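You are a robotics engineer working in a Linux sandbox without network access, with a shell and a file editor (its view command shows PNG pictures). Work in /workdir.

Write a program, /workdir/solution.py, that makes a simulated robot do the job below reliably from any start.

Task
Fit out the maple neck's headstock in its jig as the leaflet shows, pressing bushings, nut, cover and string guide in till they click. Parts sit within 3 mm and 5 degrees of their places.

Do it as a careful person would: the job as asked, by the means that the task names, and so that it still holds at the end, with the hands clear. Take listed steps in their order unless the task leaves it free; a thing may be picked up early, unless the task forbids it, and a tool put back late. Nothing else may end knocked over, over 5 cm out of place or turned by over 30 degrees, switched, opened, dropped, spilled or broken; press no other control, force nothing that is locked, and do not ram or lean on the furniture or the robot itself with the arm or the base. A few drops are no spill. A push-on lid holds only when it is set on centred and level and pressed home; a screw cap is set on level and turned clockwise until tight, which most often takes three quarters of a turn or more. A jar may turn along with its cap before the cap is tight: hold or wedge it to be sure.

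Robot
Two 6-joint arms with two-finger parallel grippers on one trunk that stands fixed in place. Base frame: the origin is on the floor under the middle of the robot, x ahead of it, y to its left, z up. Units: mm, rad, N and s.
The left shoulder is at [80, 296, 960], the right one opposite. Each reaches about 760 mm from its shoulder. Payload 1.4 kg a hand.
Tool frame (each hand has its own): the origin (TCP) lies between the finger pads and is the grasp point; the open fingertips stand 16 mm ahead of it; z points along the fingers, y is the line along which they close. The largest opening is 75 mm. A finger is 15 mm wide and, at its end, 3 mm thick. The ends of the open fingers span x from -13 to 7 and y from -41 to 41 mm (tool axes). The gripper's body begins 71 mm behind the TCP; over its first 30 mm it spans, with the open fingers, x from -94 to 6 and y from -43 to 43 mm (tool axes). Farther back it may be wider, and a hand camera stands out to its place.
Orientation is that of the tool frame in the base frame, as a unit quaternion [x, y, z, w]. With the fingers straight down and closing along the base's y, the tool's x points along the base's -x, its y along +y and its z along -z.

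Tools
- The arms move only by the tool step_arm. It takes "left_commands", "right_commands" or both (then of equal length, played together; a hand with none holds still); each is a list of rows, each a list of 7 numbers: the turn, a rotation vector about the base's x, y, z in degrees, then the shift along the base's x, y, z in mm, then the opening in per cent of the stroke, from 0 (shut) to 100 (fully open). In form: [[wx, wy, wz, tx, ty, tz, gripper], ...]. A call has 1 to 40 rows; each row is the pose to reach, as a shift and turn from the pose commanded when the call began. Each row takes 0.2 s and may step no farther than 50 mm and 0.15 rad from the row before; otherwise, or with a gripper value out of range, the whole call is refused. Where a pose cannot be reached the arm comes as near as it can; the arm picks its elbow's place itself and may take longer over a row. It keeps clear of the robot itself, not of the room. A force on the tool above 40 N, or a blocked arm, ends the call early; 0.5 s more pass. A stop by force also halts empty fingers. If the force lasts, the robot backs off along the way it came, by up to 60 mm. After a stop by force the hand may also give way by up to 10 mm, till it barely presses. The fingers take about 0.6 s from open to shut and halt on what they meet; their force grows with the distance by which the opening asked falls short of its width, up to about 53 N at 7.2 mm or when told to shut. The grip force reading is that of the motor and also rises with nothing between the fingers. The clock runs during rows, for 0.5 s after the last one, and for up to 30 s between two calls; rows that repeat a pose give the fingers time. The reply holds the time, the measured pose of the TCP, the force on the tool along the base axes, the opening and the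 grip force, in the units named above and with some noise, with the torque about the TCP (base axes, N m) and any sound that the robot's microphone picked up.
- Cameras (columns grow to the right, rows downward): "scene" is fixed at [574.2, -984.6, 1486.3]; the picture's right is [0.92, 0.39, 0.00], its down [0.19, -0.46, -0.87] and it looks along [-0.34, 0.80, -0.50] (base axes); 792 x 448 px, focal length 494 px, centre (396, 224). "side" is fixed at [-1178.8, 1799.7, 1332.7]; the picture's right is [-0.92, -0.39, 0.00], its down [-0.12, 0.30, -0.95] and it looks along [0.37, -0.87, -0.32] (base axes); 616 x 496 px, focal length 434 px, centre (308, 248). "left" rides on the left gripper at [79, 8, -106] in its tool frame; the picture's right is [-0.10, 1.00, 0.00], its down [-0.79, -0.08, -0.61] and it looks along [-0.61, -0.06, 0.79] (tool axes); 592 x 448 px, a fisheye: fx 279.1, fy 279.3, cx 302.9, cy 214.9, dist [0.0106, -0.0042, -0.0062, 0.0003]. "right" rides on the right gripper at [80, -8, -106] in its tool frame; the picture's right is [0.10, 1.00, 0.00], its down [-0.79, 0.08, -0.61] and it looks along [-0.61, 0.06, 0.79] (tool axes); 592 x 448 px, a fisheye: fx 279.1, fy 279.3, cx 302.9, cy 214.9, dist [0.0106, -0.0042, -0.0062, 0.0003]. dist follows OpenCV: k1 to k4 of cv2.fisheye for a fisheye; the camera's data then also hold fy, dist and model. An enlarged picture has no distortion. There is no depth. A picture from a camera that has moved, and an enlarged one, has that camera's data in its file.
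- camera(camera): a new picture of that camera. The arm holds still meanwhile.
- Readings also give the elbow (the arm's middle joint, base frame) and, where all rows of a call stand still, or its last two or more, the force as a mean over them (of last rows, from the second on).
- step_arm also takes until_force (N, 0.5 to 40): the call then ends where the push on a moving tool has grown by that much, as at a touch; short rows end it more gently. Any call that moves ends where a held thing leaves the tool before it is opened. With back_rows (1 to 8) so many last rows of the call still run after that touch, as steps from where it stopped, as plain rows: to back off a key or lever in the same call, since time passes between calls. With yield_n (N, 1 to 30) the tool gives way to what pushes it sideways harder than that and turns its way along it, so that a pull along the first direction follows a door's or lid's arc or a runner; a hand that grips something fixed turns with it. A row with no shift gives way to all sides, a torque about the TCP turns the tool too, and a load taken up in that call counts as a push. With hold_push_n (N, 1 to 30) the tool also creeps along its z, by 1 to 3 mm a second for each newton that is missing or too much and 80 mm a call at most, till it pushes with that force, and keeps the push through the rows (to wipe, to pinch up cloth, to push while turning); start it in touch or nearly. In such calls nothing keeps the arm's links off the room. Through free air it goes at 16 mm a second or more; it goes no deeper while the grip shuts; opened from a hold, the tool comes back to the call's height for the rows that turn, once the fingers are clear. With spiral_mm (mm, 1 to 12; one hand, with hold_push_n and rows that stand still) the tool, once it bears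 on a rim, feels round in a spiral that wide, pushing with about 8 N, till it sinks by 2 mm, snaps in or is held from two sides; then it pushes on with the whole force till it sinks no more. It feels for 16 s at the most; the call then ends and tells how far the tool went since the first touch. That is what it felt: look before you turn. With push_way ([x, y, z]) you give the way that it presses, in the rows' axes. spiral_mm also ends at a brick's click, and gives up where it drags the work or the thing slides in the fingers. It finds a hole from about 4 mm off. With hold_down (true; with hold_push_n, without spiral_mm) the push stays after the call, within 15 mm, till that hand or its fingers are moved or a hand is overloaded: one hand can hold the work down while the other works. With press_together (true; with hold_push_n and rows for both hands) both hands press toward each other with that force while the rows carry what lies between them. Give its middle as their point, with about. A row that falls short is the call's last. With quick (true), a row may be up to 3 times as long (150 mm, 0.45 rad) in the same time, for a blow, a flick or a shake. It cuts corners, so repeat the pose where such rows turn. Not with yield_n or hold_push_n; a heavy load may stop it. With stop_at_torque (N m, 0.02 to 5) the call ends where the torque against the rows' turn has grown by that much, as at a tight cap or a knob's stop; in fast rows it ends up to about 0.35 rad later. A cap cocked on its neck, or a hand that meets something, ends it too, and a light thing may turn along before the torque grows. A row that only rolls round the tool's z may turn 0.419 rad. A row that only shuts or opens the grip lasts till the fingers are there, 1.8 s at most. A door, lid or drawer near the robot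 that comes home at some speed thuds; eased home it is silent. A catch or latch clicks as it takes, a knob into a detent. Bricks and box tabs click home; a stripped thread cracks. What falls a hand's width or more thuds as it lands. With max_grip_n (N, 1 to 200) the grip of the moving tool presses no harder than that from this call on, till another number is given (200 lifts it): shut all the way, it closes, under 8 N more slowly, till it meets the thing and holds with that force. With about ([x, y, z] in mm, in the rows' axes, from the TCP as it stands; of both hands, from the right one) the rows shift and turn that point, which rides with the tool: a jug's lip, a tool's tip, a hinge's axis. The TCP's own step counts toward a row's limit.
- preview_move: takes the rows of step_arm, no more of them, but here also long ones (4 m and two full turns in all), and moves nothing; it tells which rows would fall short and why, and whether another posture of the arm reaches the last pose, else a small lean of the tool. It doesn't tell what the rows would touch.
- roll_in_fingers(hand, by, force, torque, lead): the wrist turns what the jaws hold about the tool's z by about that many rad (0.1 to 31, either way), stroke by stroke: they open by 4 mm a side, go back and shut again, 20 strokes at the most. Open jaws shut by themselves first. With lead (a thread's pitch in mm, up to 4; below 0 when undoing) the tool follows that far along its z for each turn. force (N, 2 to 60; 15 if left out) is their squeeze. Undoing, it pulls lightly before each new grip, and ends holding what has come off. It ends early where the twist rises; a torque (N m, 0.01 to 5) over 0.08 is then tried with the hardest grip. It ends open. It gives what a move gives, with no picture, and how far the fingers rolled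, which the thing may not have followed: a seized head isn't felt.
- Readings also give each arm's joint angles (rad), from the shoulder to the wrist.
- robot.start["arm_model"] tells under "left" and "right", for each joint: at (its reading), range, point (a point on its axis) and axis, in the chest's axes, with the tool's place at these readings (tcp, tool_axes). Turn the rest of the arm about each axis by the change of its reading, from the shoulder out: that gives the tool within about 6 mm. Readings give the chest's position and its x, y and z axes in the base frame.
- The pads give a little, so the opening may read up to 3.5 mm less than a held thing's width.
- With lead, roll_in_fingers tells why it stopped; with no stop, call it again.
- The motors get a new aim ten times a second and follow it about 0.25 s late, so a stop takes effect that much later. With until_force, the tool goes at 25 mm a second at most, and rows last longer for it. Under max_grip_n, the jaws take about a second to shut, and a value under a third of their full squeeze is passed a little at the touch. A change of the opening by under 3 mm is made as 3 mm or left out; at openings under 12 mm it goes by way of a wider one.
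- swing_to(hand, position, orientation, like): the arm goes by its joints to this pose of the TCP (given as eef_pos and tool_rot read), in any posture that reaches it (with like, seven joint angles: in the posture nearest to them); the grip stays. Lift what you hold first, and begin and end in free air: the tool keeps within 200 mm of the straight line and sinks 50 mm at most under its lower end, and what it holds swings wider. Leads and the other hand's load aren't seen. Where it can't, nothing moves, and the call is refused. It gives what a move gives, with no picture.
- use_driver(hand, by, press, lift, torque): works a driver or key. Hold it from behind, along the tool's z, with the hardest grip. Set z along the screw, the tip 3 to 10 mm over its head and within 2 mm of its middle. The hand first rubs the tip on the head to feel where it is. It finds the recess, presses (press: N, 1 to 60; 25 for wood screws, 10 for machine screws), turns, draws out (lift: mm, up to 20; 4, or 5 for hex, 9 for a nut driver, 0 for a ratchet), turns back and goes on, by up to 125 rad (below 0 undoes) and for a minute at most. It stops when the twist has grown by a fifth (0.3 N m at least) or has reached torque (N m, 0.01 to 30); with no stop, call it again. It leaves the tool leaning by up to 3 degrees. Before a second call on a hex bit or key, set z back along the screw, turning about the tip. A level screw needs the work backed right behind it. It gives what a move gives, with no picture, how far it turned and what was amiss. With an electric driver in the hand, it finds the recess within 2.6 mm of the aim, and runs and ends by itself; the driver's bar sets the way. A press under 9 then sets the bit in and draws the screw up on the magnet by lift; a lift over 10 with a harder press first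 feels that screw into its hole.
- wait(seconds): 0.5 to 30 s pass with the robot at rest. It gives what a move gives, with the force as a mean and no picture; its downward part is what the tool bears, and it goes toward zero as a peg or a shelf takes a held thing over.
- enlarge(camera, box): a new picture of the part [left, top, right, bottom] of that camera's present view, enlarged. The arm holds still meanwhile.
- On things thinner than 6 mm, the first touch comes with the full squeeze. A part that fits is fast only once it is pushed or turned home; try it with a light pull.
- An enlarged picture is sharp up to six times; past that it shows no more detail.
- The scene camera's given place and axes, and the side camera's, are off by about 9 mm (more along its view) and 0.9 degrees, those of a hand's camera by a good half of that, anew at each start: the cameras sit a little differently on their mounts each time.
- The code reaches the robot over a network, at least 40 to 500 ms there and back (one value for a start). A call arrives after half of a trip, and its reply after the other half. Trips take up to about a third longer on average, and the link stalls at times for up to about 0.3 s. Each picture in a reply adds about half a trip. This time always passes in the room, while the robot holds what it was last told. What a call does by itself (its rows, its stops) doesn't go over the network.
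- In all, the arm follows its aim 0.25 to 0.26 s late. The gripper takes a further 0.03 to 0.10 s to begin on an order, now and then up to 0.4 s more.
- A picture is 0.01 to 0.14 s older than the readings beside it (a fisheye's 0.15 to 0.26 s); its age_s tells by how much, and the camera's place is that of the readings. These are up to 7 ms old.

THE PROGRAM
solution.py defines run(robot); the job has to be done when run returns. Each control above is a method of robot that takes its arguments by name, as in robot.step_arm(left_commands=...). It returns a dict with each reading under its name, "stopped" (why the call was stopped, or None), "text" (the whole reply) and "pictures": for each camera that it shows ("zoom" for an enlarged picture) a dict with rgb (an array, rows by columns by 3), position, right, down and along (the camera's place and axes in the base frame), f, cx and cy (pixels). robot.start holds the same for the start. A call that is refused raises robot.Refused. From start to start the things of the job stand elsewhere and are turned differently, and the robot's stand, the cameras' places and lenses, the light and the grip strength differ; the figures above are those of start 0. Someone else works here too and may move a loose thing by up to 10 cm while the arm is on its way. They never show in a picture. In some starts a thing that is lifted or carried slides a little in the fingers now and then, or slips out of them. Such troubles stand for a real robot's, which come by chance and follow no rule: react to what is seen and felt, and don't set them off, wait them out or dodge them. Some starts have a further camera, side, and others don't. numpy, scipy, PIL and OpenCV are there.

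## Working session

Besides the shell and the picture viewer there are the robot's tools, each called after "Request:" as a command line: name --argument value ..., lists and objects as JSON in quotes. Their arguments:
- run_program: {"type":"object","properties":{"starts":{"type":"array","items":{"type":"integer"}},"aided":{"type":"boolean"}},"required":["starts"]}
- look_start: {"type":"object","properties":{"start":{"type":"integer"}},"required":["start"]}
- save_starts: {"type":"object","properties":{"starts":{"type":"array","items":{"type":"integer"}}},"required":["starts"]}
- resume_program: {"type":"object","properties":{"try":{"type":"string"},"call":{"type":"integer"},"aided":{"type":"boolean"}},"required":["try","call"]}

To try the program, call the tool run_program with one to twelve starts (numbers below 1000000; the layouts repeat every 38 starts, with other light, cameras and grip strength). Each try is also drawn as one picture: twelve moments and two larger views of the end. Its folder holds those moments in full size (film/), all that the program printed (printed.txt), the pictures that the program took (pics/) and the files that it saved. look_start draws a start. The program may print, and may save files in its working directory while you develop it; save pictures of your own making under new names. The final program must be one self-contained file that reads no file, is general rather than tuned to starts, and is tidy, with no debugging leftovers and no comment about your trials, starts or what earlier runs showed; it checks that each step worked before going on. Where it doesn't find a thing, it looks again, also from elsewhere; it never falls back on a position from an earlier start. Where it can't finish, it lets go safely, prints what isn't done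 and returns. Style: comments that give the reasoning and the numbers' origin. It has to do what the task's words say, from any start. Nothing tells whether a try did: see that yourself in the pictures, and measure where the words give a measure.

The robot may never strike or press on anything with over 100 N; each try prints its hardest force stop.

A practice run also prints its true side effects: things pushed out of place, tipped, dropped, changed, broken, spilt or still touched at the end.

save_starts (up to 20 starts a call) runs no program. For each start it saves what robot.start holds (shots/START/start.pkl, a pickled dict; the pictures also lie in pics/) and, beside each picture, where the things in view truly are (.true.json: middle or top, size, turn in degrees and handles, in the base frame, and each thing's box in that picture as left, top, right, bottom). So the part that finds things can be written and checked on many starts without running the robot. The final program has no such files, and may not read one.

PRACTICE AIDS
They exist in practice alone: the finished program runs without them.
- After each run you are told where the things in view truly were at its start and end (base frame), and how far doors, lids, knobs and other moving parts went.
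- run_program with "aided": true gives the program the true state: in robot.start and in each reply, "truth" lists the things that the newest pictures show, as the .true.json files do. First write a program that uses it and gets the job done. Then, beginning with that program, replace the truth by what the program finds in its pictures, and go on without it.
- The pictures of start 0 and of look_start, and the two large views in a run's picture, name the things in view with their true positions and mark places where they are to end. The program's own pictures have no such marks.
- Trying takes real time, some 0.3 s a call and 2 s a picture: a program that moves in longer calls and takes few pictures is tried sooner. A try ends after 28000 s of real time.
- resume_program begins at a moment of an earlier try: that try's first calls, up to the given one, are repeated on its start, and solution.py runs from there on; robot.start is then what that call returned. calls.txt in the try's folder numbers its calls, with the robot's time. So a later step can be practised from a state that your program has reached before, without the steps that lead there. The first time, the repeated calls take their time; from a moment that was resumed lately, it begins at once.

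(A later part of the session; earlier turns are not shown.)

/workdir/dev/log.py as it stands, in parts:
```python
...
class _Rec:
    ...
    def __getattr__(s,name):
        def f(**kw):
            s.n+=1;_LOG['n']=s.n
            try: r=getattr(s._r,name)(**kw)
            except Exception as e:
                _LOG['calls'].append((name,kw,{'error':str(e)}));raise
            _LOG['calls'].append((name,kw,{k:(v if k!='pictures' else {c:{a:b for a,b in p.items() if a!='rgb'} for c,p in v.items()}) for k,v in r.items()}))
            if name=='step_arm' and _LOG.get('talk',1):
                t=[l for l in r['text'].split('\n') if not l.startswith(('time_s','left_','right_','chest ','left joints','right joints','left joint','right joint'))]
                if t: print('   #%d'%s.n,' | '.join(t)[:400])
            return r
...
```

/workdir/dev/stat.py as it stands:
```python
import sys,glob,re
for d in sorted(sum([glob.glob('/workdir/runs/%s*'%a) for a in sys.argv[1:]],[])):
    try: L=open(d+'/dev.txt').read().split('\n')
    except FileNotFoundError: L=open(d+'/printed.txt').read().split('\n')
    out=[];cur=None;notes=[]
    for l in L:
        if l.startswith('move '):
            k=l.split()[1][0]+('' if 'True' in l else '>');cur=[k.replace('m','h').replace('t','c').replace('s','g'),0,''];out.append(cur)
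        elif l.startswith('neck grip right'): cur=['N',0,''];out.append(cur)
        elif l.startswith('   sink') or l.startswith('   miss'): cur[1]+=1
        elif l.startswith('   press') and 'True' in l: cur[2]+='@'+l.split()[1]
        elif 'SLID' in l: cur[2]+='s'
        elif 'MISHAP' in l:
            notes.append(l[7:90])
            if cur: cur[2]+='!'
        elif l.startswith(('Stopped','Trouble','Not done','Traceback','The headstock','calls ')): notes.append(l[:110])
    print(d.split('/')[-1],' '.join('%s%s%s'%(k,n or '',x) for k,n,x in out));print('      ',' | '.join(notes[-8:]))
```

Request:
run_program --starts '[0,2,3,6,9,12,13,14,15,16,18,19]' --aided true

```text
start 0: the program ran to its end; ended at 1087 s after 677 calls; force stops 0; side effects: none; picture: runs/044_start0/film.png
truly, at the start (base frame, mm): fretted maple neck middle [406.0, 137.0, 753.0], turned -90.0 degrees; gold machine head middle [500.0, 94.0, 760.0], turned -75.0 degrees; gold machine head middle [508.0, 4.0, 760.0], turned -113.0 degrees; gold machine head middle [575.0, -28.0, 760.0], turned 179.0 degrees; gold machine head middle [534.0, -140.0, 760.0], turned -105.0 degrees; gold machine head middle [704.0, -242.0, 760.0], turned -175.0 degrees; gold machine head middle [530.0, -186.0, 760.0], turned 97.0 degrees; gold bushing middle [537.0, 444.0, 757.0], turned -85.0 degrees; gold bushing middle [525.0, 413.0, 757.0], turned -90.0 degrees; gold bushing middle [525.0, 376.0, 757.0], turned -90.0 degrees; gold bushing middle [535.0, 343.0, 757.0], turned -84.0 degrees; gold bushing middle [523.0, 311.0, 757.0], turned -77.0 degrees; gold bushing middle [514.0, 262.0, 757.0], turned -92.0 degrees; truss rod cover middle [525.0, 215.0, 753.0], turned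 -90.0 degrees; silver string guide middle [525.0, 173.0, 753.0], turned -90.0 degrees; white string nut middle [525.0, 137.0, 757.0], turned -90.0 degrees
truly, at the end (base frame, mm): fretted maple neck middle [624.0, 102.0, 784.0], turned -90.0 degrees; gold machine head middle [659.0, -152.0, 777.0], turned -90.0 degrees; gold machine head middle [659.0, -191.0, 777.0], turned -90.0 degrees; gold machine head middle [591.0, -153.0, 777.0], turned 90.0 degrees; gold machine head middle [659.0, -115.0, 777.0], turned -90.0 degrees; gold machine head middle [591.0, -191.0, 777.0], turned 90.0 degrees; gold machine head middle [591.0, -115.0, 777.0], turned 90.0 degrees; gold bushing middle [646.0, -190.0, 783.0], turned -162.0 degrees; gold bushing middle [604.0, -153.0, 783.0], turned -180.0 degrees; gold bushing middle [604.0, -115.0, 783.0], turned -166.0 degrees; gold bushing middle [646.0, -152.0, 783.0], turned 172.0 degrees; gold bushing middle [518.0, 314.0, 758.0], turned -81.0 degrees; gold bushing middle [646.0, -114.0, 783.0], turned -165.0 degrees; truss rod cover middle [525.0, 215.0, 753.0], turned -90.0 degrees; silver string guide middle [525.0, 173.0, 753.0], turned -90.0 degrees; white string nut middle [525.0, 137.0, 757.0], turned -90.0 degrees
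Trouble with the bushings: the left hand is kept from its place.
Trouble with the bushings: no bushing is to be found.
Trouble with the bushings: no bushing is to be found.
Trouble with the bushings: no bushing is to be found.
Not done: the bushings, the nut, the truss rod cover, the string guide
calls 677 pics 229 real 754 s cpu 88 s

start 2: the program ran to its end; ended at 1489 s after 817 calls; force stops 0; side effects: none; picture: runs/044_start2/film.png
truly, at the start (base frame, mm): fretted maple neck middle [417.0, -57.0, 753.0], turned -92.0 degrees; gold machine head middle [565.0, 137.0, 760.0], turned 175.0 degrees; gold machine head middle [543.0, -101.0, 760.0], turned 167.0 degrees; gold machine head middle [512.0, -13.0, 760.0], turned -131.0 degrees; gold machine head middle [555.0, -394.0, 760.0], turned -144.0 degrees; gold machine head middle [543.0, -184.0, 760.0], turned 16.0 degrees; gold machine head middle [536.0, -269.0, 760.0], turned 109.0 degrees; gold bushing middle [511.0, 359.0, 757.0], turned -85.0 degrees; gold bushing middle [531.0, 308.0, 757.0], turned -77.0 degrees; gold bushing middle [526.0, 269.0, 757.0], turned -88.0 degrees; gold bushing middle [525.0, 239.0, 757.0], turned -90.0 degrees; gold bushing middle [535.0, 207.0, 757.0], turned -81.0 degrees; gold bushing middle [528.0, 157.0, 757.0], turned -87.0 degrees; truss rod cover middle [525.0, 115.0, 753.0], turned -90.0 degrees; silver string guide middle [525.0, 73.0, 753.0], turned -90.0 degrees; white string nut middle [525.0, 37.0, 757.0], turned -90.0 degrees
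truly, at the end (base frame, mm): fretted maple neck middle [625.0, 3.0, 784.0], turned -90.0 degrees; gold machine head middle [591.0, -291.0, 777.0], turned 90.0 degrees; gold machine head middle [591.0, -253.0, 777.0], turned 90.0 degrees; gold machine head middle [659.0, -253.0, 777.0], turned -90.0 degrees; gold machine head middle [659.0, -215.0, 777.0], turned -90.0 degrees; gold machine head middle [659.0, -291.0, 777.0], turned -90.0 degrees; gold machine head middle [591.0, -215.0, 777.0], turned 90.0 degrees; gold bushing middle [646.0, -252.0, 783.0], turned -163.0 degrees; gold bushing middle [604.0, -214.0, 783.0], turned -106.0 degrees; gold bushing middle [604.0, -290.0, 783.0], turned -85.0 degrees; gold bushing middle [604.0, -252.0, 783.0], turned 179.0 degrees; gold bushing middle [646.0, -214.0, 783.0], turned -174.0 degrees; gold bushing middle [646.0, -290.0, 783.0], turned -115.0 degrees; truss rod cover middle [625.0, -176.0, 783.0], turned -90.0 degrees; silver string guide middle [625.0, -233.0, 786.0], turned -135.0 degrees; white string nut middle [625.0, -137.0, 797.0], turned -90.0 degrees
The headstock is fitted out.
calls 817 pics 174 real 924 s cpu 99 s

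start 3: the program ran to its end; ended at 1042 s after 563 calls; force stops 0; side effects: none; picture: runs/044_start3/film.png
truly, at the start (base frame, mm): fretted maple neck middle [415.0, 17.0, 753.0], turned -91.0 degrees; gold machine head middle [540.0, -34.0, 760.0], turned -6.0 degrees; gold machine head middle [502.0, -92.0, 760.0], turned -88.0 degrees; gold machine head middle [507.0, -156.0, 760.0], turned -99.0 degrees; gold machine head middle [531.0, -198.0, 760.0], turned -89.0 degrees; gold machine head middle [550.0, -254.0, 760.0], turned -53.0 degrees; gold machine head middle [515.0, -380.0, 760.0], turned 90.0 degrees; gold bushing middle [512.0, 362.0, 757.0], turned -92.0 degrees; gold bushing middle [523.0, 326.0, 757.0], turned -98.0 degrees; gold bushing middle [530.0, 295.0, 757.0], turned -95.0 degrees; gold bushing middle [525.0, 239.0, 757.0], turned -89.0 degrees; gold bushing middle [514.0, 202.0, 757.0], turned -96.0 degrees; gold bushing middle [533.0, 168.0, 757.0], turned -83.0 degrees; truss rod cover middle [525.0, 115.0, 753.0], turned -90.0 degrees; silver string guide middle [525.0, 73.0, 753.0], turned -90.0 degrees; white string nut middle [525.0, 37.0, 757.0], turned -90.0 degrees
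truly, at the end (base frame, mm): fretted maple neck middle [625.0, 2.0, 784.0], turned -90.0 degrees; gold machine head middle [591.0, -291.0, 777.0], turned 90.0 degrees; gold machine head middle [659.0, -253.0, 777.0], turned -89.0 degrees; gold machine head middle [659.0, -291.0, 777.0], turned -90.0 degrees; gold machine head middle [659.0, -215.0, 777.0], turned -90.0 degrees; gold machine head middle [591.0, -253.0, 777.0], turned 90.0 degrees; gold machine head middle [591.0, -215.0, 777.0], turned 90.0 degrees; gold bushing middle [604.0, -215.0, 783.0], turned -138.0 degrees; gold bushing middle [604.0, -253.0, 783.0], turned 98.0 degrees; gold bushing middle [436.0, 148.0, 747.0], turned -76.0 degrees; gold bushing middle [646.0, -253.0, 783.0], turned -134.0 degrees; gold bushing middle [646.0, -215.0, 783.0], turned -161.0 degrees; gold bushing middle [646.0, -291.0, 783.0], turned 170.0 degrees; truss rod cover middle [525.0, 115.0, 753.0], turned -90.0 degrees; silver string guide middle [525.0, 73.0, 753.0], turned -90.0 degrees; white string nut middle [525.0, 37.0, 757.0], turned -90.0 degrees
Trouble with the bushings: the bushing is not in the fingers.
Trouble with the bushings: no bushing is to be found.
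Trouble with the bushings: no bushing is to be found.
Trouble with the bushings: no bushing is to be found.
Not done: the bushings, the nut, the truss rod cover, the string guide
calls 563 pics 124 real 680 s cpu 75 s

start 6: the program ran to its end; ended at 1602 s after 822 calls; force stops 0; side effects: none; picture: runs/044_start6/film.png
truly, at the start (base frame, mm): fretted maple neck middle [424.0, -28.0, 753.0], turned -93.0 degrees; gold machine head middle [522.0, 28.0, 760.0], turned 149.0 degrees; gold machine head middle [536.0, -42.0, 760.0], turned -130.0 degrees; gold machine head middle [535.0, -105.0, 760.0], turned -87.0 degrees; gold machine head middle [522.0, -143.0, 760.0], turned -82.0 degrees; gold machine head middle [605.0, -316.0, 760.0], turned -76.0 degrees; gold machine head middle [535.0, -246.0, 760.0], turned 132.0 degrees; gold bushing middle [517.0, 399.0, 757.0], turned -92.0 degrees; gold bushing middle [511.0, 366.0, 757.0], turned -92.0 degrees; gold bushing middle [532.0, 325.0, 757.0], turned -93.0 degrees; gold bushing middle [525.0, 289.0, 757.0], turned -90.0 degrees; gold bushing middle [525.0, 252.0, 757.0], turned -90.0 degrees; gold bushing middle [513.0, 219.0, 757.0], turned -86.0 degrees; truss rod cover middle [525.0, 165.0, 753.0], turned -90.0 degrees; white string nut middle [525.0, 87.0, 757.0], turned -90.0 degrees
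truly, at the end (base frame, mm): fretted maple neck middle [625.0, 53.0, 784.0], turned -90.0 degrees; gold machine head middle [591.0, -202.0, 777.0], turned 90.0 degrees; gold machine head middle [591.0, -240.0, 777.0], turned 90.0 degrees; gold machine head middle [659.0, -202.0, 777.0], turned -90.0 degrees; gold machine head middle [659.0, -164.0, 777.0], turned -90.0 degrees; gold machine head middle [659.0, -240.0, 777.0], turned -90.0 degrees; gold machine head middle [591.0, -164.0, 777.0], turned 90.0 degrees; gold bushing middle [603.0, -240.0, 783.0], turned 175.0 degrees; gold bushing middle [645.0, -240.0, 783.0], turned 179.0 degrees; gold bushing middle [604.0, -202.0, 783.0], turned -150.0 degrees; gold bushing middle [604.0, -164.0, 783.0], turned -180.0 degrees; gold bushing middle [646.0, -202.0, 783.0], turned -165.0 degrees; gold bushing middle [646.0, -164.0, 783.0], turned -148.0 degrees; truss rod cover middle [625.0, -126.0, 783.0], turned -90.0 degrees; silver string guide middle [625.0, -183.0, 786.0], turned -119.0 degrees; white string nut middle [625.0, -87.0, 797.0], turned -90.0 degrees
The headstock is fitted out.
calls 822 pics 161 real 961 s cpu 89 s

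start 9: the program ran to its end; ended at 662 s after 364 calls; force stops 0; side effects: none; picture: runs/044_start9/film.png
truly, at the start (base frame, mm): fretted maple neck middle [277.0, 29.0, 753.0], turned -88.0 degrees; gold machine head middle [418.0, -6.0, 760.0], turned -169.0 degrees; gold machine head middle [376.0, -95.0, 760.0], turned -123.0 degrees; gold machine head middle [293.0, -360.0, 760.0], turned 155.0 degrees; gold machine head middle [377.0, -235.0, 760.0], turned -93.0 degrees; gold machine head middle [411.0, -396.0, 760.0], turned -70.0 degrees; gold machine head middle [385.0, -335.0, 760.0], turned 15.0 degrees; gold bushing middle [383.0, 350.0, 757.0], turned -97.0 degrees; gold bushing middle [361.0, 309.0, 757.0], turned -91.0 degrees; gold bushing middle [375.0, 276.0, 757.0], turned -90.0 degrees; gold bushing middle [367.0, 234.0, 757.0], turned -86.0 degrees; gold bushing middle [367.0, 200.0, 757.0], turned -91.0 degrees; gold bushing middle [375.0, 165.0, 757.0], turned -90.0 degrees; truss rod cover middle [375.0, 115.0, 753.0], turned -90.0 degrees; silver string guide middle [375.0, 73.0, 753.0], turned -90.0 degrees; white string nut middle [375.0, 37.0, 757.0], turned -90.0 degrees
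truly, at the end (base frame, mm): fretted maple neck middle [474.0, 2.0, 787.0], turned -90.0 degrees; gold machine head middle [441.0, -253.0, 777.0], turned 90.0 degrees; gold machine head middle [509.0, -291.0, 777.0], turned -90.0 degrees; gold machine head middle [441.0, -291.0, 777.0], turned 91.0 degrees; gold machine head middle [509.0, -215.0, 777.0], turned -90.0 degrees; gold machine head middle [509.0, -253.0, 777.0], turned -90.0 degrees; gold machine head middle [441.0, -215.0, 777.0], turned 90.0 degrees; gold bushing middle [383.0, 350.0, 757.0], turned -97.0 degrees; gold bushing middle [361.0, 309.0, 757.0], turned -91.0 degrees; gold bushing middle [375.0, 276.0, 757.0], turned -90.0 degrees; gold bushing middle [367.0, 234.0, 757.0], turned -86.0 degrees; gold bushing middle [367.0, 200.0, 757.0], turned -91.0 degrees; gold bushing middle [375.0, 165.0, 757.0], turned -90.0 degrees; truss rod cover middle [375.0, 115.0, 753.0], turned -90.0 degrees; silver string guide middle [375.0, 73.0, 753.0], turned -90.0 degrees; white string nut middle [375.0, 37.0, 757.0], turned -90.0 degrees
Trouble with the neck: the neck does not lie in the jig.
Trouble with the neck: the neck does not lie in the jig.
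Trouble with the neck: the neck does not lie in the jig.
Trouble with the neck: the neck does not lie in the jig.
Not done: the neck, the bushings, the nut, the truss rod cover, the string guide
calls 364 pics 122 real 402 s cpu 31 s

start 12: the program ran to its end; ended at 1493 s after 836 calls; force stops 0; side effects: none; picture: runs/044_start12/film.png
truly, at the start (base frame, mm): fretted maple neck middle [329.0, -32.0, 753.0], turned -90.0 degrees; gold machine head middle [441.0, -13.0, 760.0], turned 35.0 degrees; gold machine head middle [457.0, -152.0, 760.0], turned 73.0 degrees; gold machine head middle [406.0, -230.0, 760.0], turned 166.0 degrees; gold machine head middle [434.0, -373.0, 760.0], turned 18.0 degrees; gold machine head middle [414.0, -91.0, 760.0], turned -73.0 degrees; gold machine head middle [441.0, -283.0, 760.0], turned -83.0 degrees; gold bushing middle [431.0, 360.0, 757.0], turned -143.0 degrees; gold bushing middle [423.0, 323.0, 757.0], turned -93.0 degrees; gold bushing middle [424.0, 286.0, 757.0], turned -84.0 degrees; gold bushing middle [425.0, 239.0, 757.0], turned -90.0 degrees; gold bushing middle [434.0, 196.0, 757.0], turned -92.0 degrees; gold bushing middle [426.0, 155.0, 757.0], turned -90.0 degrees; truss rod cover middle [425.0, 115.0, 753.0], turned -90.0 degrees; silver string guide middle [425.0, 73.0, 753.0], turned -90.0 degrees; white string nut middle [425.0, 37.0, 757.0], turned -90.0 degrees
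truly, at the end (base frame, mm): fretted maple neck middle [525.0, 3.0, 784.0], turned -90.0 degrees; gold machine head middle [560.0, -290.0, 777.0], turned -90.0 degrees; gold machine head middle [491.0, -214.0, 777.0], turned 90.0 degrees; gold machine head middle [491.0, -290.0, 777.0], turned 90.0 degrees; gold machine head middle [491.0, -252.0, 777.0], turned 90.0 degrees; gold machine head middle [559.0, -214.0, 777.0], turned -90.0 degrees; gold machine head middle [559.0, -252.0, 777.0], turned -90.0 degrees; gold bushing middle [505.0, -214.0, 783.0], turned 68.0 degrees; gold bushing middle [505.0, -252.0, 783.0], turned 71.0 degrees; gold bushing middle [505.0, -290.0, 783.0], turned -77.0 degrees; gold bushing middle [547.0, -290.0, 783.0], turned 165.0 degrees; gold bushing middle [547.0, -252.0, 783.0], turned -167.0 degrees; gold bushing middle [547.0, -214.0, 783.0], turned -165.0 degrees; truss rod cover middle [525.0, -176.0, 783.0], turned -89.0 degrees; silver string guide middle [526.0, -233.0, 786.0], turned -120.0 degrees; white string nut middle [525.0, -137.0, 797.0], turned -90.0 degrees
Trouble with the neck: the neck does not lie in the jig.
Trouble with the neck: the neck does not lie in the jig.
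The headstock is fitted out.
calls 836 pics 186 real 921 s cpu 95 s

start 13: the program ran to its end; ended at 1432 s after 724 calls; force stops 0; side effects: none; picture: runs/044_start13/film.png
truly, at the start (base frame, mm): fretted maple neck middle [414.0, -51.0, 753.0], turned -89.0 degrees; gold machine head middle [527.0, -97.0, 760.0], turned 174.0 degrees; gold machine head middle [500.0, -150.0, 760.0], turned -94.0 degrees; gold machine head middle [562.0, -196.0, 763.0], turned -47.0 degrees; gold machine head middle [500.0, -240.0, 760.0], turned 26.0 degrees; gold machine head middle [529.0, -347.0, 760.0], turned -31.0 degrees; gold machine head middle [446.0, -434.0, 760.0], turned 117.0 degrees; gold bushing middle [516.0, 293.0, 757.0], turned -89.0 degrees; gold bushing middle [525.0, 263.0, 757.0], turned -90.0 degrees; gold bushing middle [533.0, 227.0, 757.0], turned -98.0 degrees; gold bushing middle [525.0, 189.0, 757.0], turned -90.0 degrees; gold bushing middle [525.0, 152.0, 757.0], turned -90.0 degrees; gold bushing middle [538.0, 111.0, 757.0], turned -93.0 degrees; truss rod cover middle [525.0, 65.0, 753.0], turned -90.0 degrees; silver string guide middle [525.0, 23.0, 753.0], turned -90.0 degrees; white string nut middle [525.0, -13.0, 757.0], turned -90.0 degrees
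truly, at the end (base frame, mm): fretted maple neck middle [625.0, -47.0, 784.0], turned -90.0 degrees; gold machine head middle [591.0, -303.0, 777.0], turned 90.0 degrees; gold machine head middle [659.0, -265.0, 777.0], turned -90.0 degrees; gold machine head middle [591.0, -341.0, 777.0], turned 90.0 degrees; gold machine head middle [659.0, -341.0, 777.0], turned -90.0 degrees; gold machine head middle [659.0, -303.0, 777.0], turned -90.0 degrees; gold machine head middle [591.0, -265.0, 777.0], turned 90.0 degrees; gold bushing middle [603.0, -302.0, 783.0], turned 150.0 degrees; gold bushing middle [603.0, -340.0, 783.0], turned 134.0 degrees; gold bushing middle [645.0, -302.0, 783.0], turned 145.0 degrees; gold bushing middle [645.0, -340.0, 783.0], turned 148.0 degrees; gold bushing middle [603.0, -264.0, 783.0], turned -166.0 degrees; gold bushing middle [645.0, -264.0, 783.0], turned -93.0 degrees; truss rod cover middle [624.0, -226.0, 783.0], turned -89.0 degrees; silver string guide middle [624.0, -283.0, 786.0], turned -124.0 degrees; white string nut middle [625.0, -188.0, 797.0], turned -90.0 degrees
The headstock is fitted out.
calls 724 pics 140 real 859 s cpu 82 s

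start 14: the program ran to its end; ended at 1532 s after 734 calls; force stops 0; side effects: none; picture: runs/044_start14/film.png
truly, at the start (base frame, mm): fretted maple neck middle [434.0, 33.0, 753.0], turned -91.0 degrees; gold machine head middle [524.0, -58.0, 760.0], turned -109.0 degrees; gold machine head middle [554.0, -156.0, 760.0], turned -178.0 degrees; gold machine head middle [536.0, -5.0, 760.0], turned -80.0 degrees; gold machine head middle [527.0, -208.0, 760.0], turned 96.0 degrees; gold machine head middle [512.0, -323.0, 760.0], turned -154.0 degrees; gold machine head middle [435.0, -392.0, 760.0], turned -151.0 degrees; gold bushing middle [518.0, 356.0, 757.0], turned -76.0 degrees; gold bushing middle [525.0, 313.0, 757.0], turned -88.0 degrees; gold bushing middle [529.0, 283.0, 757.0], turned -99.0 degrees; gold bushing middle [535.0, 246.0, 757.0], turned -90.0 degrees; gold bushing middle [525.0, 202.0, 757.0], turned -90.0 degrees; gold bushing middle [517.0, 159.0, 757.0], turned -74.0 degrees; truss rod cover middle [525.0, 115.0, 753.0], turned -90.0 degrees; silver string guide middle [525.0, 73.0, 753.0], turned -90.0 degrees; white string nut middle [525.0, 37.0, 757.0], turned -90.0 degrees
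truly, at the end (base frame, mm): fretted maple neck middle [625.0, 3.0, 784.0], turned -90.0 degrees; gold machine head middle [659.0, -290.0, 777.0], turned -90.0 degrees; gold machine head middle [591.0, -252.0, 777.0], turned 90.0 degrees; gold machine head middle [659.0, -214.0, 777.0], turned -90.0 degrees; gold machine head middle [591.0, -214.0, 777.0], turned 90.0 degrees; gold machine head middle [591.0, -290.0, 777.0], turned 90.0 degrees; gold machine head middle [659.0, -252.0, 777.0], turned -90.0 degrees; gold bushing middle [604.0, -252.0, 783.0], turned -122.0 degrees; gold bushing middle [604.0, -214.0, 783.0], turned -148.0 degrees; gold bushing middle [604.0, -290.0, 783.0], turned 107.0 degrees; gold bushing middle [646.0, -290.0, 783.0], turned 136.0 degrees; gold bushing middle [646.0, -252.0, 783.0], turned -151.0 degrees; gold bushing middle [646.0, -214.0, 783.0], turned -106.0 degrees; truss rod cover middle [625.0, -176.0, 783.0], turned -90.0 degrees; silver string guide middle [625.0, -233.0, 786.0], turned -135.0 degrees; white string nut middle [625.0, -137.0, 797.0], turned -90.0 degrees
The headstock is fitted out.
calls 734 pics 141 real 893 s cpu 72 s

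start 15: the program ran to its end; ended at 644 s after 368 calls; force stops 0; side effects: none; picture: runs/044_start15/film.png
truly, at the start (base frame, mm): fretted maple neck middle [322.0, -10.0, 753.0], turned -91.0 degrees; gold machine head middle [412.0, -43.0, 760.0], turned -155.0 degrees; gold machine head middle [418.0, -111.0, 760.0], turned -89.0 degrees; gold machine head middle [493.0, -387.0, 760.0], turned 58.0 degrees; gold machine head middle [453.0, -214.0, 760.0], turned -24.0 degrees; gold machine head middle [413.0, -323.0, 760.0], turned -88.0 degrees; gold machine head middle [347.0, -393.0, 760.0], turned -123.0 degrees; gold bushing middle [425.0, 350.0, 757.0], turned -90.0 degrees; gold bushing middle [425.0, 313.0, 757.0], turned -90.0 degrees; gold bushing middle [425.0, 276.0, 757.0], turned -104.0 degrees; gold bushing middle [425.0, 239.0, 757.0], turned -90.0 degrees; gold bushing middle [419.0, 196.0, 757.0], turned -96.0 degrees; gold bushing middle [433.0, 162.0, 757.0], turned -96.0 degrees; truss rod cover middle [425.0, 115.0, 753.0], turned -90.0 degrees; silver string guide middle [425.0, 73.0, 753.0], turned -90.0 degrees; white string nut middle [425.0, 37.0, 757.0], turned -90.0 degrees
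truly, at the end (base frame, mm): fretted maple neck middle [524.0, 2.0, 787.0], turned -90.0 degrees; gold machine head middle [491.0, -253.0, 777.0], turned 90.0 degrees; gold machine head middle [559.0, -291.0, 777.0], turned -90.0 degrees; gold machine head middle [491.0, -215.0, 777.0], turned 90.0 degrees; gold machine head middle [491.0, -291.0, 777.0], turned 90.0 degrees; gold machine head middle [559.0, -253.0, 777.0], turned -90.0 degrees; gold machine head middle [559.0, -215.0, 777.0], turned -90.0 degrees; gold bushing middle [425.0, 350.0, 757.0], turned -90.0 degrees; gold bushing middle [425.0, 313.0, 757.0], turned -90.0 degrees; gold bushing middle [425.0, 276.0, 757.0], turned -104.0 degrees; gold bushing middle [425.0, 239.0, 757.0], turned -90.0 degrees; gold bushing middle [419.0, 196.0, 757.0], turned -96.0 degrees; gold bushing middle [433.0, 162.0, 757.0], turned -96.0 degrees; truss rod cover middle [425.0, 115.0, 753.0], turned -90.0 degrees; silver string guide middle [425.0, 73.0, 753.0], turned -90.0 degrees; white string nut middle [425.0, 37.0, 757.0], turned -90.0 degrees
Trouble with the neck: the neck does not lie in the jig.
Trouble with the neck: the neck does not lie in the jig.
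Trouble with the neck: the neck does not lie in the jig.
Trouble with the neck: the neck does not lie in the jig.
Not done: the neck, the bushings, the nut, the truss rod cover, the string guide
calls 368 pics 120 real 397 s cpu 33 s

start 16: the program ran to its end; ended at 1218 s after 670 calls; force stops 0; side effects: none; picture: runs/044_start16/film.png
truly, at the start (base frame, mm): fretted maple neck middle [314.0, 1.0, 753.0], turned -89.0 degrees; gold machine head middle [412.0, -97.0, 760.0], turned -89.0 degrees; gold machine head middle [432.0, -156.0, 760.0], turned -90.0 degrees; gold machine head middle [429.0, -240.0, 760.0], turned 27.0 degrees; gold machine head middle [415.0, -396.0, 760.0], turned -105.0 degrees; gold machine head middle [412.0, -312.0, 760.0], turned -99.0 degrees; gold machine head middle [438.0, -353.0, 760.0], turned -89.0 degrees; gold bushing middle [434.0, 308.0, 757.0], turned -94.0 degrees; gold bushing middle [431.0, 275.0, 757.0], turned -101.0 degrees; gold bushing middle [425.0, 226.0, 757.0], turned -90.0 degrees; gold bushing middle [416.0, 196.0, 757.0], turned -92.0 degrees; gold bushing middle [431.0, 165.0, 757.0], turned -100.0 degrees; gold bushing middle [417.0, 119.0, 757.0], turned -96.0 degrees; truss rod cover middle [425.0, 65.0, 753.0], turned -90.0 degrees; silver string guide middle [425.0, 23.0, 753.0], turned -90.0 degrees; white string nut middle [425.0, -13.0, 757.0], turned -90.0 degrees
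truly, at the end (base frame, mm): fretted maple neck middle [525.0, -48.0, 784.0], turned -90.0 degrees; gold machine head middle [491.0, -303.0, 777.0], turned 90.0 degrees; gold machine head middle [491.0, -341.0, 777.0], turned 90.0 degrees; gold machine head middle [491.0, -265.0, 777.0], turned 90.0 degrees; gold machine head middle [559.0, -265.0, 777.0], turned -90.0 degrees; gold machine head middle [559.0, -303.0, 777.0], turned -90.0 degrees; gold machine head middle [559.0, -341.0, 777.0], turned -90.0 degrees; gold bushing middle [504.0, -265.0, 783.0], turned 118.0 degrees; gold bushing middle [504.0, -341.0, 783.0], turned 64.0 degrees; gold bushing middle [546.0, -341.0, 783.0], turned 150.0 degrees; gold bushing middle [504.0, -303.0, 783.0], turned -167.0 degrees; gold bushing middle [546.0, -265.0, 783.0], turned -129.0 degrees; gold bushing middle [546.0, -303.0, 783.0], turned -113.0 degrees; truss rod cover middle [525.0, -227.0, 783.0], turned -91.0 degrees; silver string guide middle [525.0, -284.0, 786.0], turned -135.0 degrees; white string nut middle [525.0, -188.0, 797.0], turned -90.0 degrees
The headstock is fitted out.
calls 670 pics 135 real 792 s cpu 73 s

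start 18: the program ran to its end; ended at 1316 s after 758 calls; force stops 0; side effects: none; picture: runs/044_start18/film.png
truly, at the start (base frame, mm): fretted maple neck middle [382.0, -55.0, 753.0], turned -88.0 degrees; gold machine head middle [526.0, -150.0, 764.0], turned -157.0 degrees; gold machine head middle [468.0, -126.0, 760.0], turned -103.0 degrees; gold machine head middle [522.0, 105.0, 760.0], turned -2.0 degrees; gold machine head middle [474.0, -236.0, 760.0], turned 32.0 degrees; gold machine head middle [501.0, -379.0, 760.0], turned -7.0 degrees; gold machine head middle [368.0, -440.0, 760.0], turned 102.0 degrees; gold bushing middle [464.0, 295.0, 757.0], turned -82.0 degrees; gold bushing middle [467.0, 263.0, 757.0], turned -81.0 degrees; gold bushing middle [468.0, 232.0, 757.0], turned -88.0 degrees; gold bushing middle [468.0, 185.0, 757.0], turned -85.0 degrees; gold bushing middle [463.0, 146.0, 757.0], turned -93.0 degrees; gold bushing middle [467.0, 103.0, 757.0], turned -98.0 degrees; truss rod cover middle [475.0, 65.0, 753.0], turned -90.0 degrees; silver string guide middle [475.0, 23.0, 753.0], turned -90.0 degrees; white string nut middle [475.0, -13.0, 757.0], turned -90.0 degrees
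truly, at the end (base frame, mm): fretted maple neck middle [574.0, -47.0, 784.0], turned -90.0 degrees; gold machine head middle [541.0, -303.0, 777.0], turned 90.0 degrees; gold machine head middle [609.0, -265.0, 777.0], turned -90.0 degrees; gold machine head middle [541.0, -341.0, 777.0], turned 90.0 degrees; gold machine head middle [609.0, -341.0, 777.0], turned -90.0 degrees; gold machine head middle [609.0, -303.0, 777.0], turned -90.0 degrees; gold machine head middle [541.0, -265.0, 777.0], turned 90.0 degrees; gold bushing middle [595.0, -340.0, 783.0], turned 146.0 degrees; gold bushing middle [553.0, -302.0, 783.0], turned -153.0 degrees; gold bushing middle [553.0, -340.0, 783.0], turned -108.0 degrees; gold bushing middle [553.0, -264.0, 783.0], turned 170.0 degrees; gold bushing middle [595.0, -302.0, 783.0], turned -150.0 degrees; gold bushing middle [595.0, -264.0, 783.0], turned -143.0 degrees; truss rod cover middle [574.0, -226.0, 783.0], turned -89.0 degrees; silver string guide middle [574.0, -283.0, 786.0], turned -120.0 degrees; white string nut middle [574.0, -187.0, 797.0], turned -90.0 degrees
The headstock is fitted out.
calls 758 pics 169 real 848 s cpu 82 s

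start 19: the program ran to its end; ended at 1331 s after 707 calls; force stops 0; side effects: none; picture: runs/044_start19/film.png
truly, at the start (base frame, mm): fretted maple neck middle [307.0, -46.0, 753.0], turned -90.0 degrees; gold machine head middle [424.0, -55.0, 760.0], turned -56.0 degrees; gold machine head middle [433.0, -155.0, 760.0], turned 169.0 degrees; gold machine head middle [414.0, -331.0, 760.0], turned 149.0 degrees; gold machine head middle [308.0, -428.0, 760.0], turned 137.0 degrees; gold machine head middle [483.0, -449.0, 760.0], turned -75.0 degrees; gold machine head middle [407.0, -223.0, 760.0], turned 57.0 degrees; gold bushing middle [431.0, 306.0, 757.0], turned -85.0 degrees; gold bushing middle [435.0, 263.0, 757.0], turned -86.0 degrees; gold bushing middle [432.0, 230.0, 757.0], turned -90.0 degrees; gold bushing middle [411.0, 192.0, 757.0], turned -92.0 degrees; gold bushing middle [413.0, 155.0, 757.0], turned -93.0 degrees; gold bushing middle [433.0, 104.0, 757.0], turned -93.0 degrees; truss rod cover middle [425.0, 65.0, 753.0], turned -90.0 degrees; silver string guide middle [425.0, 23.0, 753.0], turned -90.0 degrees; white string nut middle [425.0, -13.0, 757.0], turned -90.0 degrees
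truly, at the end (base frame, mm): fretted maple neck middle [525.0, -47.0, 784.0], turned -90.0 degrees; gold machine head middle [559.0, -264.0, 777.0], turned -90.0 degrees; gold machine head middle [491.0, -302.0, 777.0], turned 90.0 degrees; gold machine head middle [491.0, -340.0, 777.0], turned 90.0 degrees; gold machine head middle [559.0, -340.0, 777.0], turned -90.0 degrees; gold machine head middle [559.0, -302.0, 777.0], turned -90.0 degrees; gold machine head middle [491.0, -264.0, 777.0], turned 90.0 degrees; gold bushing middle [504.0, -302.0, 783.0], turned 158.0 degrees; gold bushing middle [504.0, -264.0, 783.0], turned -178.0 degrees; gold bushing middle [504.0, -340.0, 783.0], turned 165.0 degrees; gold bushing middle [546.0, -340.0, 783.0], turned -138.0 degrees; gold bushing middle [546.0, -302.0, 783.0], turned -123.0 degrees; gold bushing middle [546.0, -264.0, 783.0], turned -167.0 degrees; truss rod cover middle [525.0, -226.0, 783.0], turned -89.0 degrees; silver string guide middle [525.0, -283.0, 786.0], turned -135.0 degrees; white string nut middle [525.0, -187.0, 797.0], turned -90.0 degrees
Trouble with the neck: the neck does not lie in the jig.
Trouble with the neck: the neck does not lie in the jig.
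The headstock is fitted out.
calls 707 pics 157 real 832 s cpu 68 s
```

```bash
cd /workdir && python3 dev/stat.py 044 | cut -c1-260; for s in 9 15 12; do echo == $s; sed -n '/heel down/,$p' runs/044_start$s/dev.txt | grep -v "^ *at \|neck right\|File\|^    [a-z~^]\|^   *[~^]" | head -16 | cut -c1-160; done
```

```text
044_start0 h1 h1 h1 h1 h1 h1 N2 b> b2s@25 b> b1@19 b> b1@19 b> b1@19 b> b1@19 b>!
       Trouble with the bushings: no bushing is to be found. | Traceback (most recent call last): | Trouble with the bushings: no bushing is to be found. | Traceback (most recent call last): | Trouble with the bushings: no bushing is to be found. | Traceback (
044_start12 h1 h1 h1 h1 h1 h1 N! N2 N2 N2 b1@19 b> b2@19 b> b! b1@19 b> b2@19 b> b1@19 b> b1@25 n1@19 c1@14 g1@14
       a move was stopped: stopped in row 7 (right hand): the held thing left the tool; th | Trouble with the neck: the neck does not lie in the jig. | Traceback (most recent call last): | Trouble with the neck: the neck does not lie in the jig. | Traceback (m
044_start13 h1 h1 h1 h2 h1 h1 N3 b b3@19 b> b1@19 b> b1@19 b> b! b1@19 b> b1@25 b> b1@19 n1@19 c1@14 g1s@14
       the bushing is no longer where it was | The headstock is fitted out. | calls 724 pics 140 real 859 s cpu 82 s
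044_start14 h1 h1 h1 h1 h1s h1 N5 b1@19 b> b1@19 b> b1@19 b> b2@25 b> b1@19 b> b1@19 n3@14 c> c1@14 g2@14
       The headstock is fitted out. | calls 734 pics 141 real 893 s cpu 72 s
044_start15 h1 h1 h1 h1 h1 h1 N1 N2 N1 N1
       Trouble with the neck: the neck does not lie in the jig. | Traceback (most recent call last): | Trouble with the neck: the neck does not lie in the jig. | Traceback (most recent call last): | Trouble with the neck: the neck does not lie in the jig. | Tr
044_start16 h1 h1 h1 h1 h1 h1 N5 b1@19 b1@19 b> b1@19 b> b1@25 b> b1@19 b> b1@19 n1@14 c1@14 g3@14
       The headstock is fitted out. | calls 670 pics 135 real 792 s cpu 73 s
044_start18 h1s h1 h1 h1 h1 h> h1 N3 b1@19 b4s@19 b> b1@19 b> b1@19 b> b2@19 b> b! b1@19 n3@14 c1@14 g1@9
       the bushing is no longer where it was | The headstock is fitted out. | calls 758 pics 169 real 848 s cpu 82 s
044_start19 h1 h1 h1 h1 h1 h1 N1 N3 N1 b1@19 b1@19 b1@19 b> b1@25 b> b1@25 b> b1@19 n1@14 c1@14 g1@14
       Trouble with the neck: the neck does not lie in the jig. | Traceback (most recent call last): | Trouble with the neck: the neck does not lie in the jig. | Traceback (most recent call last): | The headstock is fitted out. | calls 707 pics 157 real 832 s 
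044_start2 h1 h1 h1 h1 h1s h> h2 N2 b> b2@19 b> b2@19 b> b1@19 b> b1@25 b> b1@25 b>! b> b1@19 n2s@14 c> c1s@14 g2@19
       the bushing is no longer where it was | The headstock is fitted out. | calls 817 pics 174 real 924 s cpu 99 s
044_start3 h1 h1 h1 h1 h1 h1 N1 b> b! b1@19 b> b1@25 b> b2s@19 b> b1@19 b>! b> b1@25
       Trouble with the bushings: no bushing is to be found. | Traceback (most recent call last): | Trouble with the bushings: no bushing is to be found. | Traceback (most recent call last): | Trouble with the bushings: no bushing is to be found. | Traceback (
044_start6 h1 h1 h1 h1 h1 h1 N! N4 b> b2@19 b> b2@25 b> b2@19 b> b1@19 b> b1@19 b> b2@19 n1@14 c> c1@19 g1s@14
       a move was stopped: stopped in row 8 (left hand): the held thing left the tool; the | The headstock is fitted out. | calls 822 pics 161 real 961 s cpu 89 s
044_start9 h1 h1 h1 h1 h1 h1 N1 N2 N2 N2
       Trouble with the neck: the neck does not lie in the jig. | Traceback (most recent call last): | Trouble with the neck: the neck does not lie in the jig. | Traceback (most recent call last): | Trouble with the neck: the neck does not lie in the jig. | Tr
== 9
   heel down [ -0.1  -13.75   1.36]
   miss 32.0 [-0.62  0.38 -0.14] [0.26 2.77 1.47]
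   entry 15.181419736651833 27.0
   down 6.51414146911668 0.0
neck [-1.78 -0.75  6.87 -0.39  0.02 -0.1 ] 0.99 222
Trouble with the neck: the neck does not lie in the jig.
Traceback (most recent call last):
<run_path>.Failure: the neck does not lie in the jig
neck grip right roll 0 y 134 tilt 0 room 0.43
neck grip left roll 0 y 481 tilt 0 room 0.70
   rehearse [  1.21 -13.11  -6.73   1.51  -0.73   0.06] 0.14 435
   land 2 [-0.74  0.51 -0.37] [1.11 0.8  0.95]
   neck left [ 0.05  0.31  1.93 -0.41  0.18 -0.15] 0.72 219 w 73.1
   land 1 [ 0.84  0.49 -0.44] [0. 0. 0.]
   neck left [-0.81 -0.48 -0.24  0.08  0.47  0.33] 0.87 181 w 55.2
   neck left [-0.05 -0.02 -0.    0.43  0.13 -0.02] 0.88 182 w 55.2
== 15
   heel down [ -0.48 -13.83   1.29]
   miss 32.0 [ 0.91  0.08 -1.4 ] [0.6  3.08 1.37]
   entry 16.75367276264592 27.0
   down 6.707210093200388 0.0
neck [-1.06 -1.41  7.3  -0.43 -0.02 -0.1 ] 0.99 223
Trouble with the neck: the neck does not lie in the jig.
Traceback (most recent call last):
<run_path>.Failure: the neck does not lie in the jig
neck grip right roll 0 y 134 tilt 15 room 0.34
neck grip left roll 0 y 481 tilt 0 room 0.53
   rehearse [  1.27 -12.36  -1.81   0.78  -1.44   0.14] 0.13 332
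   land 2 [-0.44 -0.43 -0.93] [-0.46  1.08  0.12]
   neck left [-0.09 -0.32  2.04 -0.35  0.23 -0.05] 0.79 256 w 73.2
   land 3 [-0.95 -0.38 -1.62] [ 1.5  -0.91  1.06]
   neck left [ 0.91 -0.09  0.08 -0.06  0.15  0.12] 0.86 189 w 55.2
   neck left [-0.03 -0.01 -0.03  0.61  0.04  0.03] 0.89 190 w 55.2
== 12
   heel down [ -0.47 -12.51   1.14]
   miss 32.0 [ 1.46  1.3  -4.17] [2.21 5.04 1.52]
   miss 32.0 [ 0.46 -1.1   0.3 ] [ 3.15  6.12 -0.22]
   entry 12.379031212340237 27.0
   down 6.94455585608614 0.0
neck [ 1.11  0.94  2.83  0.13 -0.68 -0.12] 0.39 223
Trouble with the neck: the neck does not lie in the jig.
Traceback (most recent call last):
<run_path>.Failure: the neck does not lie in the jig
neck grip right roll 0 y 127 tilt 5 room 0.36
neck grip left roll 0 y 481 tilt 0 room 0.62
   rehearse [-12.63 -13.17  -1.17   1.13  -1.3    0.3 ] 0.10 405
   land 1 [0.62 1.02 1.47] [0. 0. 0.]
   neck left [ 0.26  3.21  1.34 -0.23  0.21  0.03] 0.79 242 w 73.1
   land 3 [-0.05  0.13 -1.26] [1.14 0.03 1.58]
   neck left [ 0.1  -0.67  0.54 -0.28  0.1   0.1 ] 0.89 185 w 55.4
```

```bash
cd /workdir && grep -n "MISHAP" -B12 runs/044_start0/dev.txt | head -60 | cut -c1-170; echo ======; grep -n "MISHAP" -B14 -A8 runs/044_start3/dev.txt | head -50 | cut -c1-170
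```

```text
527-   #533 stops so far: 1
528-   #534 stops so far: 1
529-   #535 stops so far: 1
530-   #536 stops so far: 1
531-   #537 stops so far: 1
532-   #538 stops so far: 1
533-   #539 stops so far: 1
534-   #540 stops so far: 1
535-   #541 stops so far: 1
536-   #542 stops so far: 1
537-   #543 stops so far: 1
538-   land 14 [-1.99 -0.14 -8.7 ] [-3.5  -0.34 -3.5 ]
539:MISHAP the left hand is kept from its place
======
169-post [ 0.31 -0.03  0.03  0.02 -0.03 -0.  ] 0.87 113
170-post [-0.66 -0.2  -0.02 -0.02  0.01  0.  ] 0.81 117
171-post [-0.56 -0.22 -0.    0.01  0.02 -0.  ] 0.86 117
172-post [-0.56  0.04  0.   -0.01  0.02  0.  ] 0.82 117
173-post [ 0.28  0.06  0.02  0.   -0.02 -0.  ] 0.77 115
174-post [ 0.26  0.08  0.02  0.   -0.02  0.  ] 0.73 113
175-== checkpoint 3 call 240
176-move bushing [501.58 203.68 751.76  -0.    -0.02   0.51] cost 2.06 left [398.83  -6.51 739.44   0.     0.   -45.  ] False tilt 5
177-   see bushing [501.11 204.23 751.75   0.03   0.06   0.51] 0.99 156
178-   land 3 [ 1.36 -0.09  0.76] [ 0.16 -0.33 -0.05]
179-   grip [-1.41 -0.1  -0.66] 13.0
180-   held [-0.2  -0.   -0.   -0.54  2.52 -0.  ] 0.96 107
181-move bushing [398.77  -5.75 739.44   0.     0.   -45.  ] cost 0.84 right [ 636.06 -211.84  778.31   -0.     -0.05  -74.48] True tilt 30
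182-   see bushing [391.17   1.93 739.44  -0.     0.   -45.  ] 0.00 160
183:MISHAP the bushing is no longer where it was
184-scan right [393.1   -9.27 740.  ] 20
185-   see bushing [329.39  99.77 740.    -0.    -0.01  -0.04] 0.25 168
186-   see bushing [332.85 -81.29 740.     0.     0.     0.01] 0.09 176
187-   see bushing [ 334.19 -250.26  740.     -0.      0.     -0.01] 0.12 152
188-   see bushing [332.    50.18 740.     0.    -0.    -0.02] 0.11 176
189-   see bushing [332.67 -29.85 740.    -0.     0.     0.  ] 0.10 176
190-   see bushing [626.88 -21.97 797.06  -2.05  10.65  -0.08] 0.24 178
191-   see bushing [487.17  85.36 740.     0.     0.01   0.01] 0.16 151
--
422-   line [ 0.76 -0.39  0.17  0.01  0.12 -0.06] 1.00 120
423-   seated bushing [-0.25 -0.32 -0.04 -0.4   0.75 -0.  ] 0.94 54
424-move bushing [517.12 297.   751.75   0.02   0.01   0.53] cost 1.65 left [398.83  -6.51 739.44   0.     0.    30.  ] False tilt 5
425-   #492 stops so far: 1
426-   #493 stops so far: 1
427-   see bushing [516.62 297.7  751.75   0.06   0.03   0.58] 0.99 156
428-   #495 stops so far: 1
429-   #496 stops so far: 1
430-   #497 stops so far: 1
431-   #498 stops so far: 1
432-   #499 stops so far: 1
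433-   land 4 [ 0.24 -0.6  -0.05] [-0.75 -2.5   2.69]
434-   #500 stops so far: 1
435-   grip [-0.64  0.06  0.1 ] 10.7
436:MISHAP the bushing is not in the fingers
437-   #501 stops so far: 1
438-   #502 stops so far: 1
439-Trouble with the bushings: the bushing is not in the fingers.
440-Traceback (most recent call last):
441-  File "solution.py", line 1541, in install
442-    if not self.pick(arm, part, grasp):
443-           ~~~~~~~~~^^^^^^^^^^^^^^^^^^
444-  File "solution.py", line 1302, in pick
```

```bash
cd /workdir && sed -i "s/'left joint','right joint'))\]/'left joint','right joint','stops so far'))]/" dev/log.py && for s in 12 6; do echo == $s; grep -v "stops so far: [0-9]*$" runs/044_start$s/dev.txt | sed -n '/neck grip right/,/^find/p' | head -44 | cut -c1-150; done
```

```text
== 12
neck grip right roll 0 y 127 tilt 5 room 0.36
neck grip left roll 0 y 481 tilt 0 room 0.62
   rehearse [ 0.42  2.17 -0.3   0.08  1.64 -0.06] 0.71 248
   neck right [ 0.89  0.17 -0.12  0.03  0.01 -0.14] 1.00 251 w 61.6
   land 2 [-0.35  0.14  0.29] [ 1.07 -0.06  1.05]
   neck left [0.4  0.23 0.29 0.12 0.14 0.17] 0.88 242 w 74.9
   land 1 [ 0.57 -0.11  0.2 ] [0. 0. 0.]
   neck right [ 0.38  0.61  0.42 -0.09  0.07  0.44] 0.95 164 w 43.6
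      at [-196.94  -32.87  -29.21   -0.11    0.12   -0.15] elbow 2.18
   neck left [-0.51 -0.73  0.68 -0.09  0.2  -0.28] 0.86 184 w 55.1
      at [-196.59  -32.79  -29.27    0.07    0.26    0.01] elbow 2.24
   #206 stopped in row 7 (right hand): the held thing left the tool; the commanded pose is now the measured one
MISHAP a move was stopped: stopped in row 7 (right hand): the held thing left the tool; the commanded pose is now the measured one
   neck left [-0.05  0.11 -0.76  9.26  0.25  0.04] 0.89 193 w 55.4
      at [-195.27  -24.04  -19.15    9.05   -0.08    0.03] elbow 2.12
   neck right [-0.25  0.62  0.32 -0.23 -0.11 -0.07] 1.00 250 w 61.6
   land 1 [1.33 0.29 1.11] [0. 0. 0.]
   neck right [-1.44  0.09  1.1  -0.09  0.56 -0.04] 0.96 163 w 43.6
      at [-196.5   -23.27  -19.18    8.95   -0.22   -0.12] elbow 2.23
   neck left [ 0.    0.01 -0.01  0.1   0.07  0.02] 0.89 193 w 55.4
      at [-195.21  -23.85  -20.01    9.15   -0.01    0.05] elbow 2.12
find [ 318.11 -284.07  740.59   -0.02   -0.12    0.41] 0.9973544973544973 378
neck grip right roll 0 y 127 tilt 5 room 0.36
neck grip left roll 0 y 481 tilt 0 room 0.62
   rehearse [ 0.67  2.05  0.03  0.03  1.57 -0.03] 0.69 255
   neck right [ 0.87  0.54  0.02 -0.04 -0.09 -0.03] 0.95 255 w 62.6
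   land 1 [1.28 0.74 1.01] [0. 0. 0.]
   neck left [0.4  0.17 0.26 0.1  0.04 0.07] 0.88 240 w 72.7
   land 2 [ 1.   -0.42  1.09] [ 1.28 -0.44  1.65]
   neck right [-1.36  0.05  0.97 -0.1   0.39 -0.13] 1.00 163 w 43.6
      at [-198.88  -31.72  -29.42    0.03    0.07   -0.35] elbow 2.18
   neck left [-0.95 -0.55  0.17 -0.2   0.26 -0.2 ] 0.89 184 w 55.1
      at [-199.04  -32.62  -29.42    0.1     0.21   -0.22] elbow 2.24
   neck right [-0.03 -0.   -0.18 -0.47 -0.13  0.  ] 0.96 161 w 43.6
      at [-196.35  -32.82   58.21   -0.19   -0.92   -0.38] elbow 2.07
   neck left [-0.04 -0.   -0.12  1.12  0.   -0.04] 0.88 184 w 55.1
      at [-198.37  -33.31   57.44    0.19   -0.65   -0.54] elbow 2.12
   neck right [-0.08  3.29  4.51  0.72 -0.41  0.1 ] 0.96 167 w 43.2
      at [ 0.67 -7.89 57.57 -2.75 -0.86  0.14] elbow 0.85
   neck left [ 0.03  0.02  0.02 -0.08  0.11  0.03] 0.87 184 w 55.1
      at [ 2.02 -9.57 51.26 -3.64 -8.21 -0.56] elbow 1.44
   heel [ 10.44 -10.59  11.57]
   neck left [ 0.    0.   -0.01  0.6   0.01  0.  ] 0.82 185 w 55.1
      at [  2.22 -10.5   47.22  -4.61  -0.76   0.3 ] elbow 1.29
== 6
neck grip right roll 14 y 128 tilt 40 room 0.28
neck grip left roll 14 y 481 tilt 0 room 0.41
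   rehearse [ 0.57 -1.95  0.94  1.39 -0.17 -0.17] 0.57 231
   neck right [ 0.98 -0.68  0.47  0.04 -0.08 -0.05] 0.94 173 w 62.2
   land 2 [ 0.82 -0.27 -0.89] [-1.72  0.24 -1.52]
   neck left [0.57 0.14 0.68 0.23 0.13 0.17] 0.86 253 w 75.0
   land 1 [-0.25 -1.26  1.17] [0. 0. 0.]
   neck right [-0.94  0.6  -0.4   0.11 -0.04  0.31] 1.00 148 w 43.4
      at [-214.72  -79.6   -29.04    0.19    0.16   -3.1 ] elbow 2.03
   neck left [ 0.27  0.46 -0.1  -0.19  0.16 -0.02] 0.89 186 w 55.3
      at [-214.24  -79.75  -30.21    0.23    0.38   -3.05] elbow 1.71
   #211 stopped in row 8 (left hand): the held thing left the tool; the commanded pose is now the measured one
MISHAP a move was stopped: stopped in row 8 (left hand): the held thing left the tool; the commanded pose is now the measured one
   neck right [  0.05   0.21   1.92 -10.04   0.04  -0.08] 1.00 92 w 43.4
      at [-217.04  -84.41   79.89  -10.57    1.03   -3.15] elbow 1.93
   neck left [-0.56 -0.   -1.02 -0.11  0.12  0.17] 0.85 258 w 72.8
   land 1 [-0.97 -0.68  0.8 ] [0. 0. 0.]
   neck right [ 0.    0.01  0.05 -0.04 -0.01  0.01] 1.00 92 w 43.4
      at [-217.02  -84.4    80.02  -10.61    1.02   -3.14] elbow 1.93
   neck left [ 1.   -0.15 -0.33 -0.19  0.2  -0.17] 0.89 186 w 55.3
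      at [-215.68  -84.54   80.39  -10.79    1.25   -3.03] elbow 1.75
find [ 405.13 -283.89  740.67   -0.01   -0.22   -2.53] 1.0 379
neck grip right roll 14 y 128 tilt 40 room 0.28
neck grip left roll 14 y 481 tilt 0 room 0.41
   rehearse [ 0.39 -2.25  0.78  1.31  0.37  0.27] 0.62 252
   neck right [ 0.81 -0.55  0.07  0.14 -0.07  0.01] 0.93 171 w 62.4
   land 2 [ 0.34 -1.   -1.61] [-1.48  0.01 -1.21]
   neck left [0.83 0.14 0.45 0.24 0.09 0.19] 0.87 254 w 73.3
   land 3 [-0.71  0.64 -0.88] [-0.55 -0.5   0.94]
   neck right [-0.53  0.19 -0.5  -0.09  0.12  0.14] 1.00 147 w 43.4
      at [-216.44  -78.38  -29.42    0.15    0.12   -2.64] elbow 2.04
   neck left [ 0.83  0.16 -0.28 -0.08  0.09 -0.06] 0.90 187 w 55.3
      at [-215.58  -78.09  -31.42    0.35    0.57   -2.54] elbow 1.74
   neck right [ 0.02 -0.03  0.02 -0.    0.02 -0.01] 1.00 148 w 43.4
      at [-214.18  -78.38   58.09    0.08   -0.15   -2.3 ] elbow 1.93
   neck left [-0.01 -0.02 -0.05  0.42 -0.12 -0.  ] 0.89 187 w 55.3
      at [-214.87  -78.15   57.28    0.18    0.16   -2.46] elbow 1.64
   neck right [-0.03  0.02 -0.03  0.08 -0.    0.05] 1.00 147 w 43.4
      at [  2.55 -10.83  55.36  -1.5  -14.28   0.66] elbow 0.77
   neck left [ 0.01  0.01 -0.01  0.3   0.07  0.1 ] 0.85 188 w 55.3
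      at [  3.84 -10.63  52.39  -3.47 -13.47  -0.05] elbow 0.78
   heel [  9.2  -11.85  11.67]
   neck left [-0.01 -0.   -0.04  0.51  0.17  0.15] 0.84 188 w 55.3
      at [  6.45 -10.42  50.14  -4.1  -14.55   1.15] elbow 0.95
```

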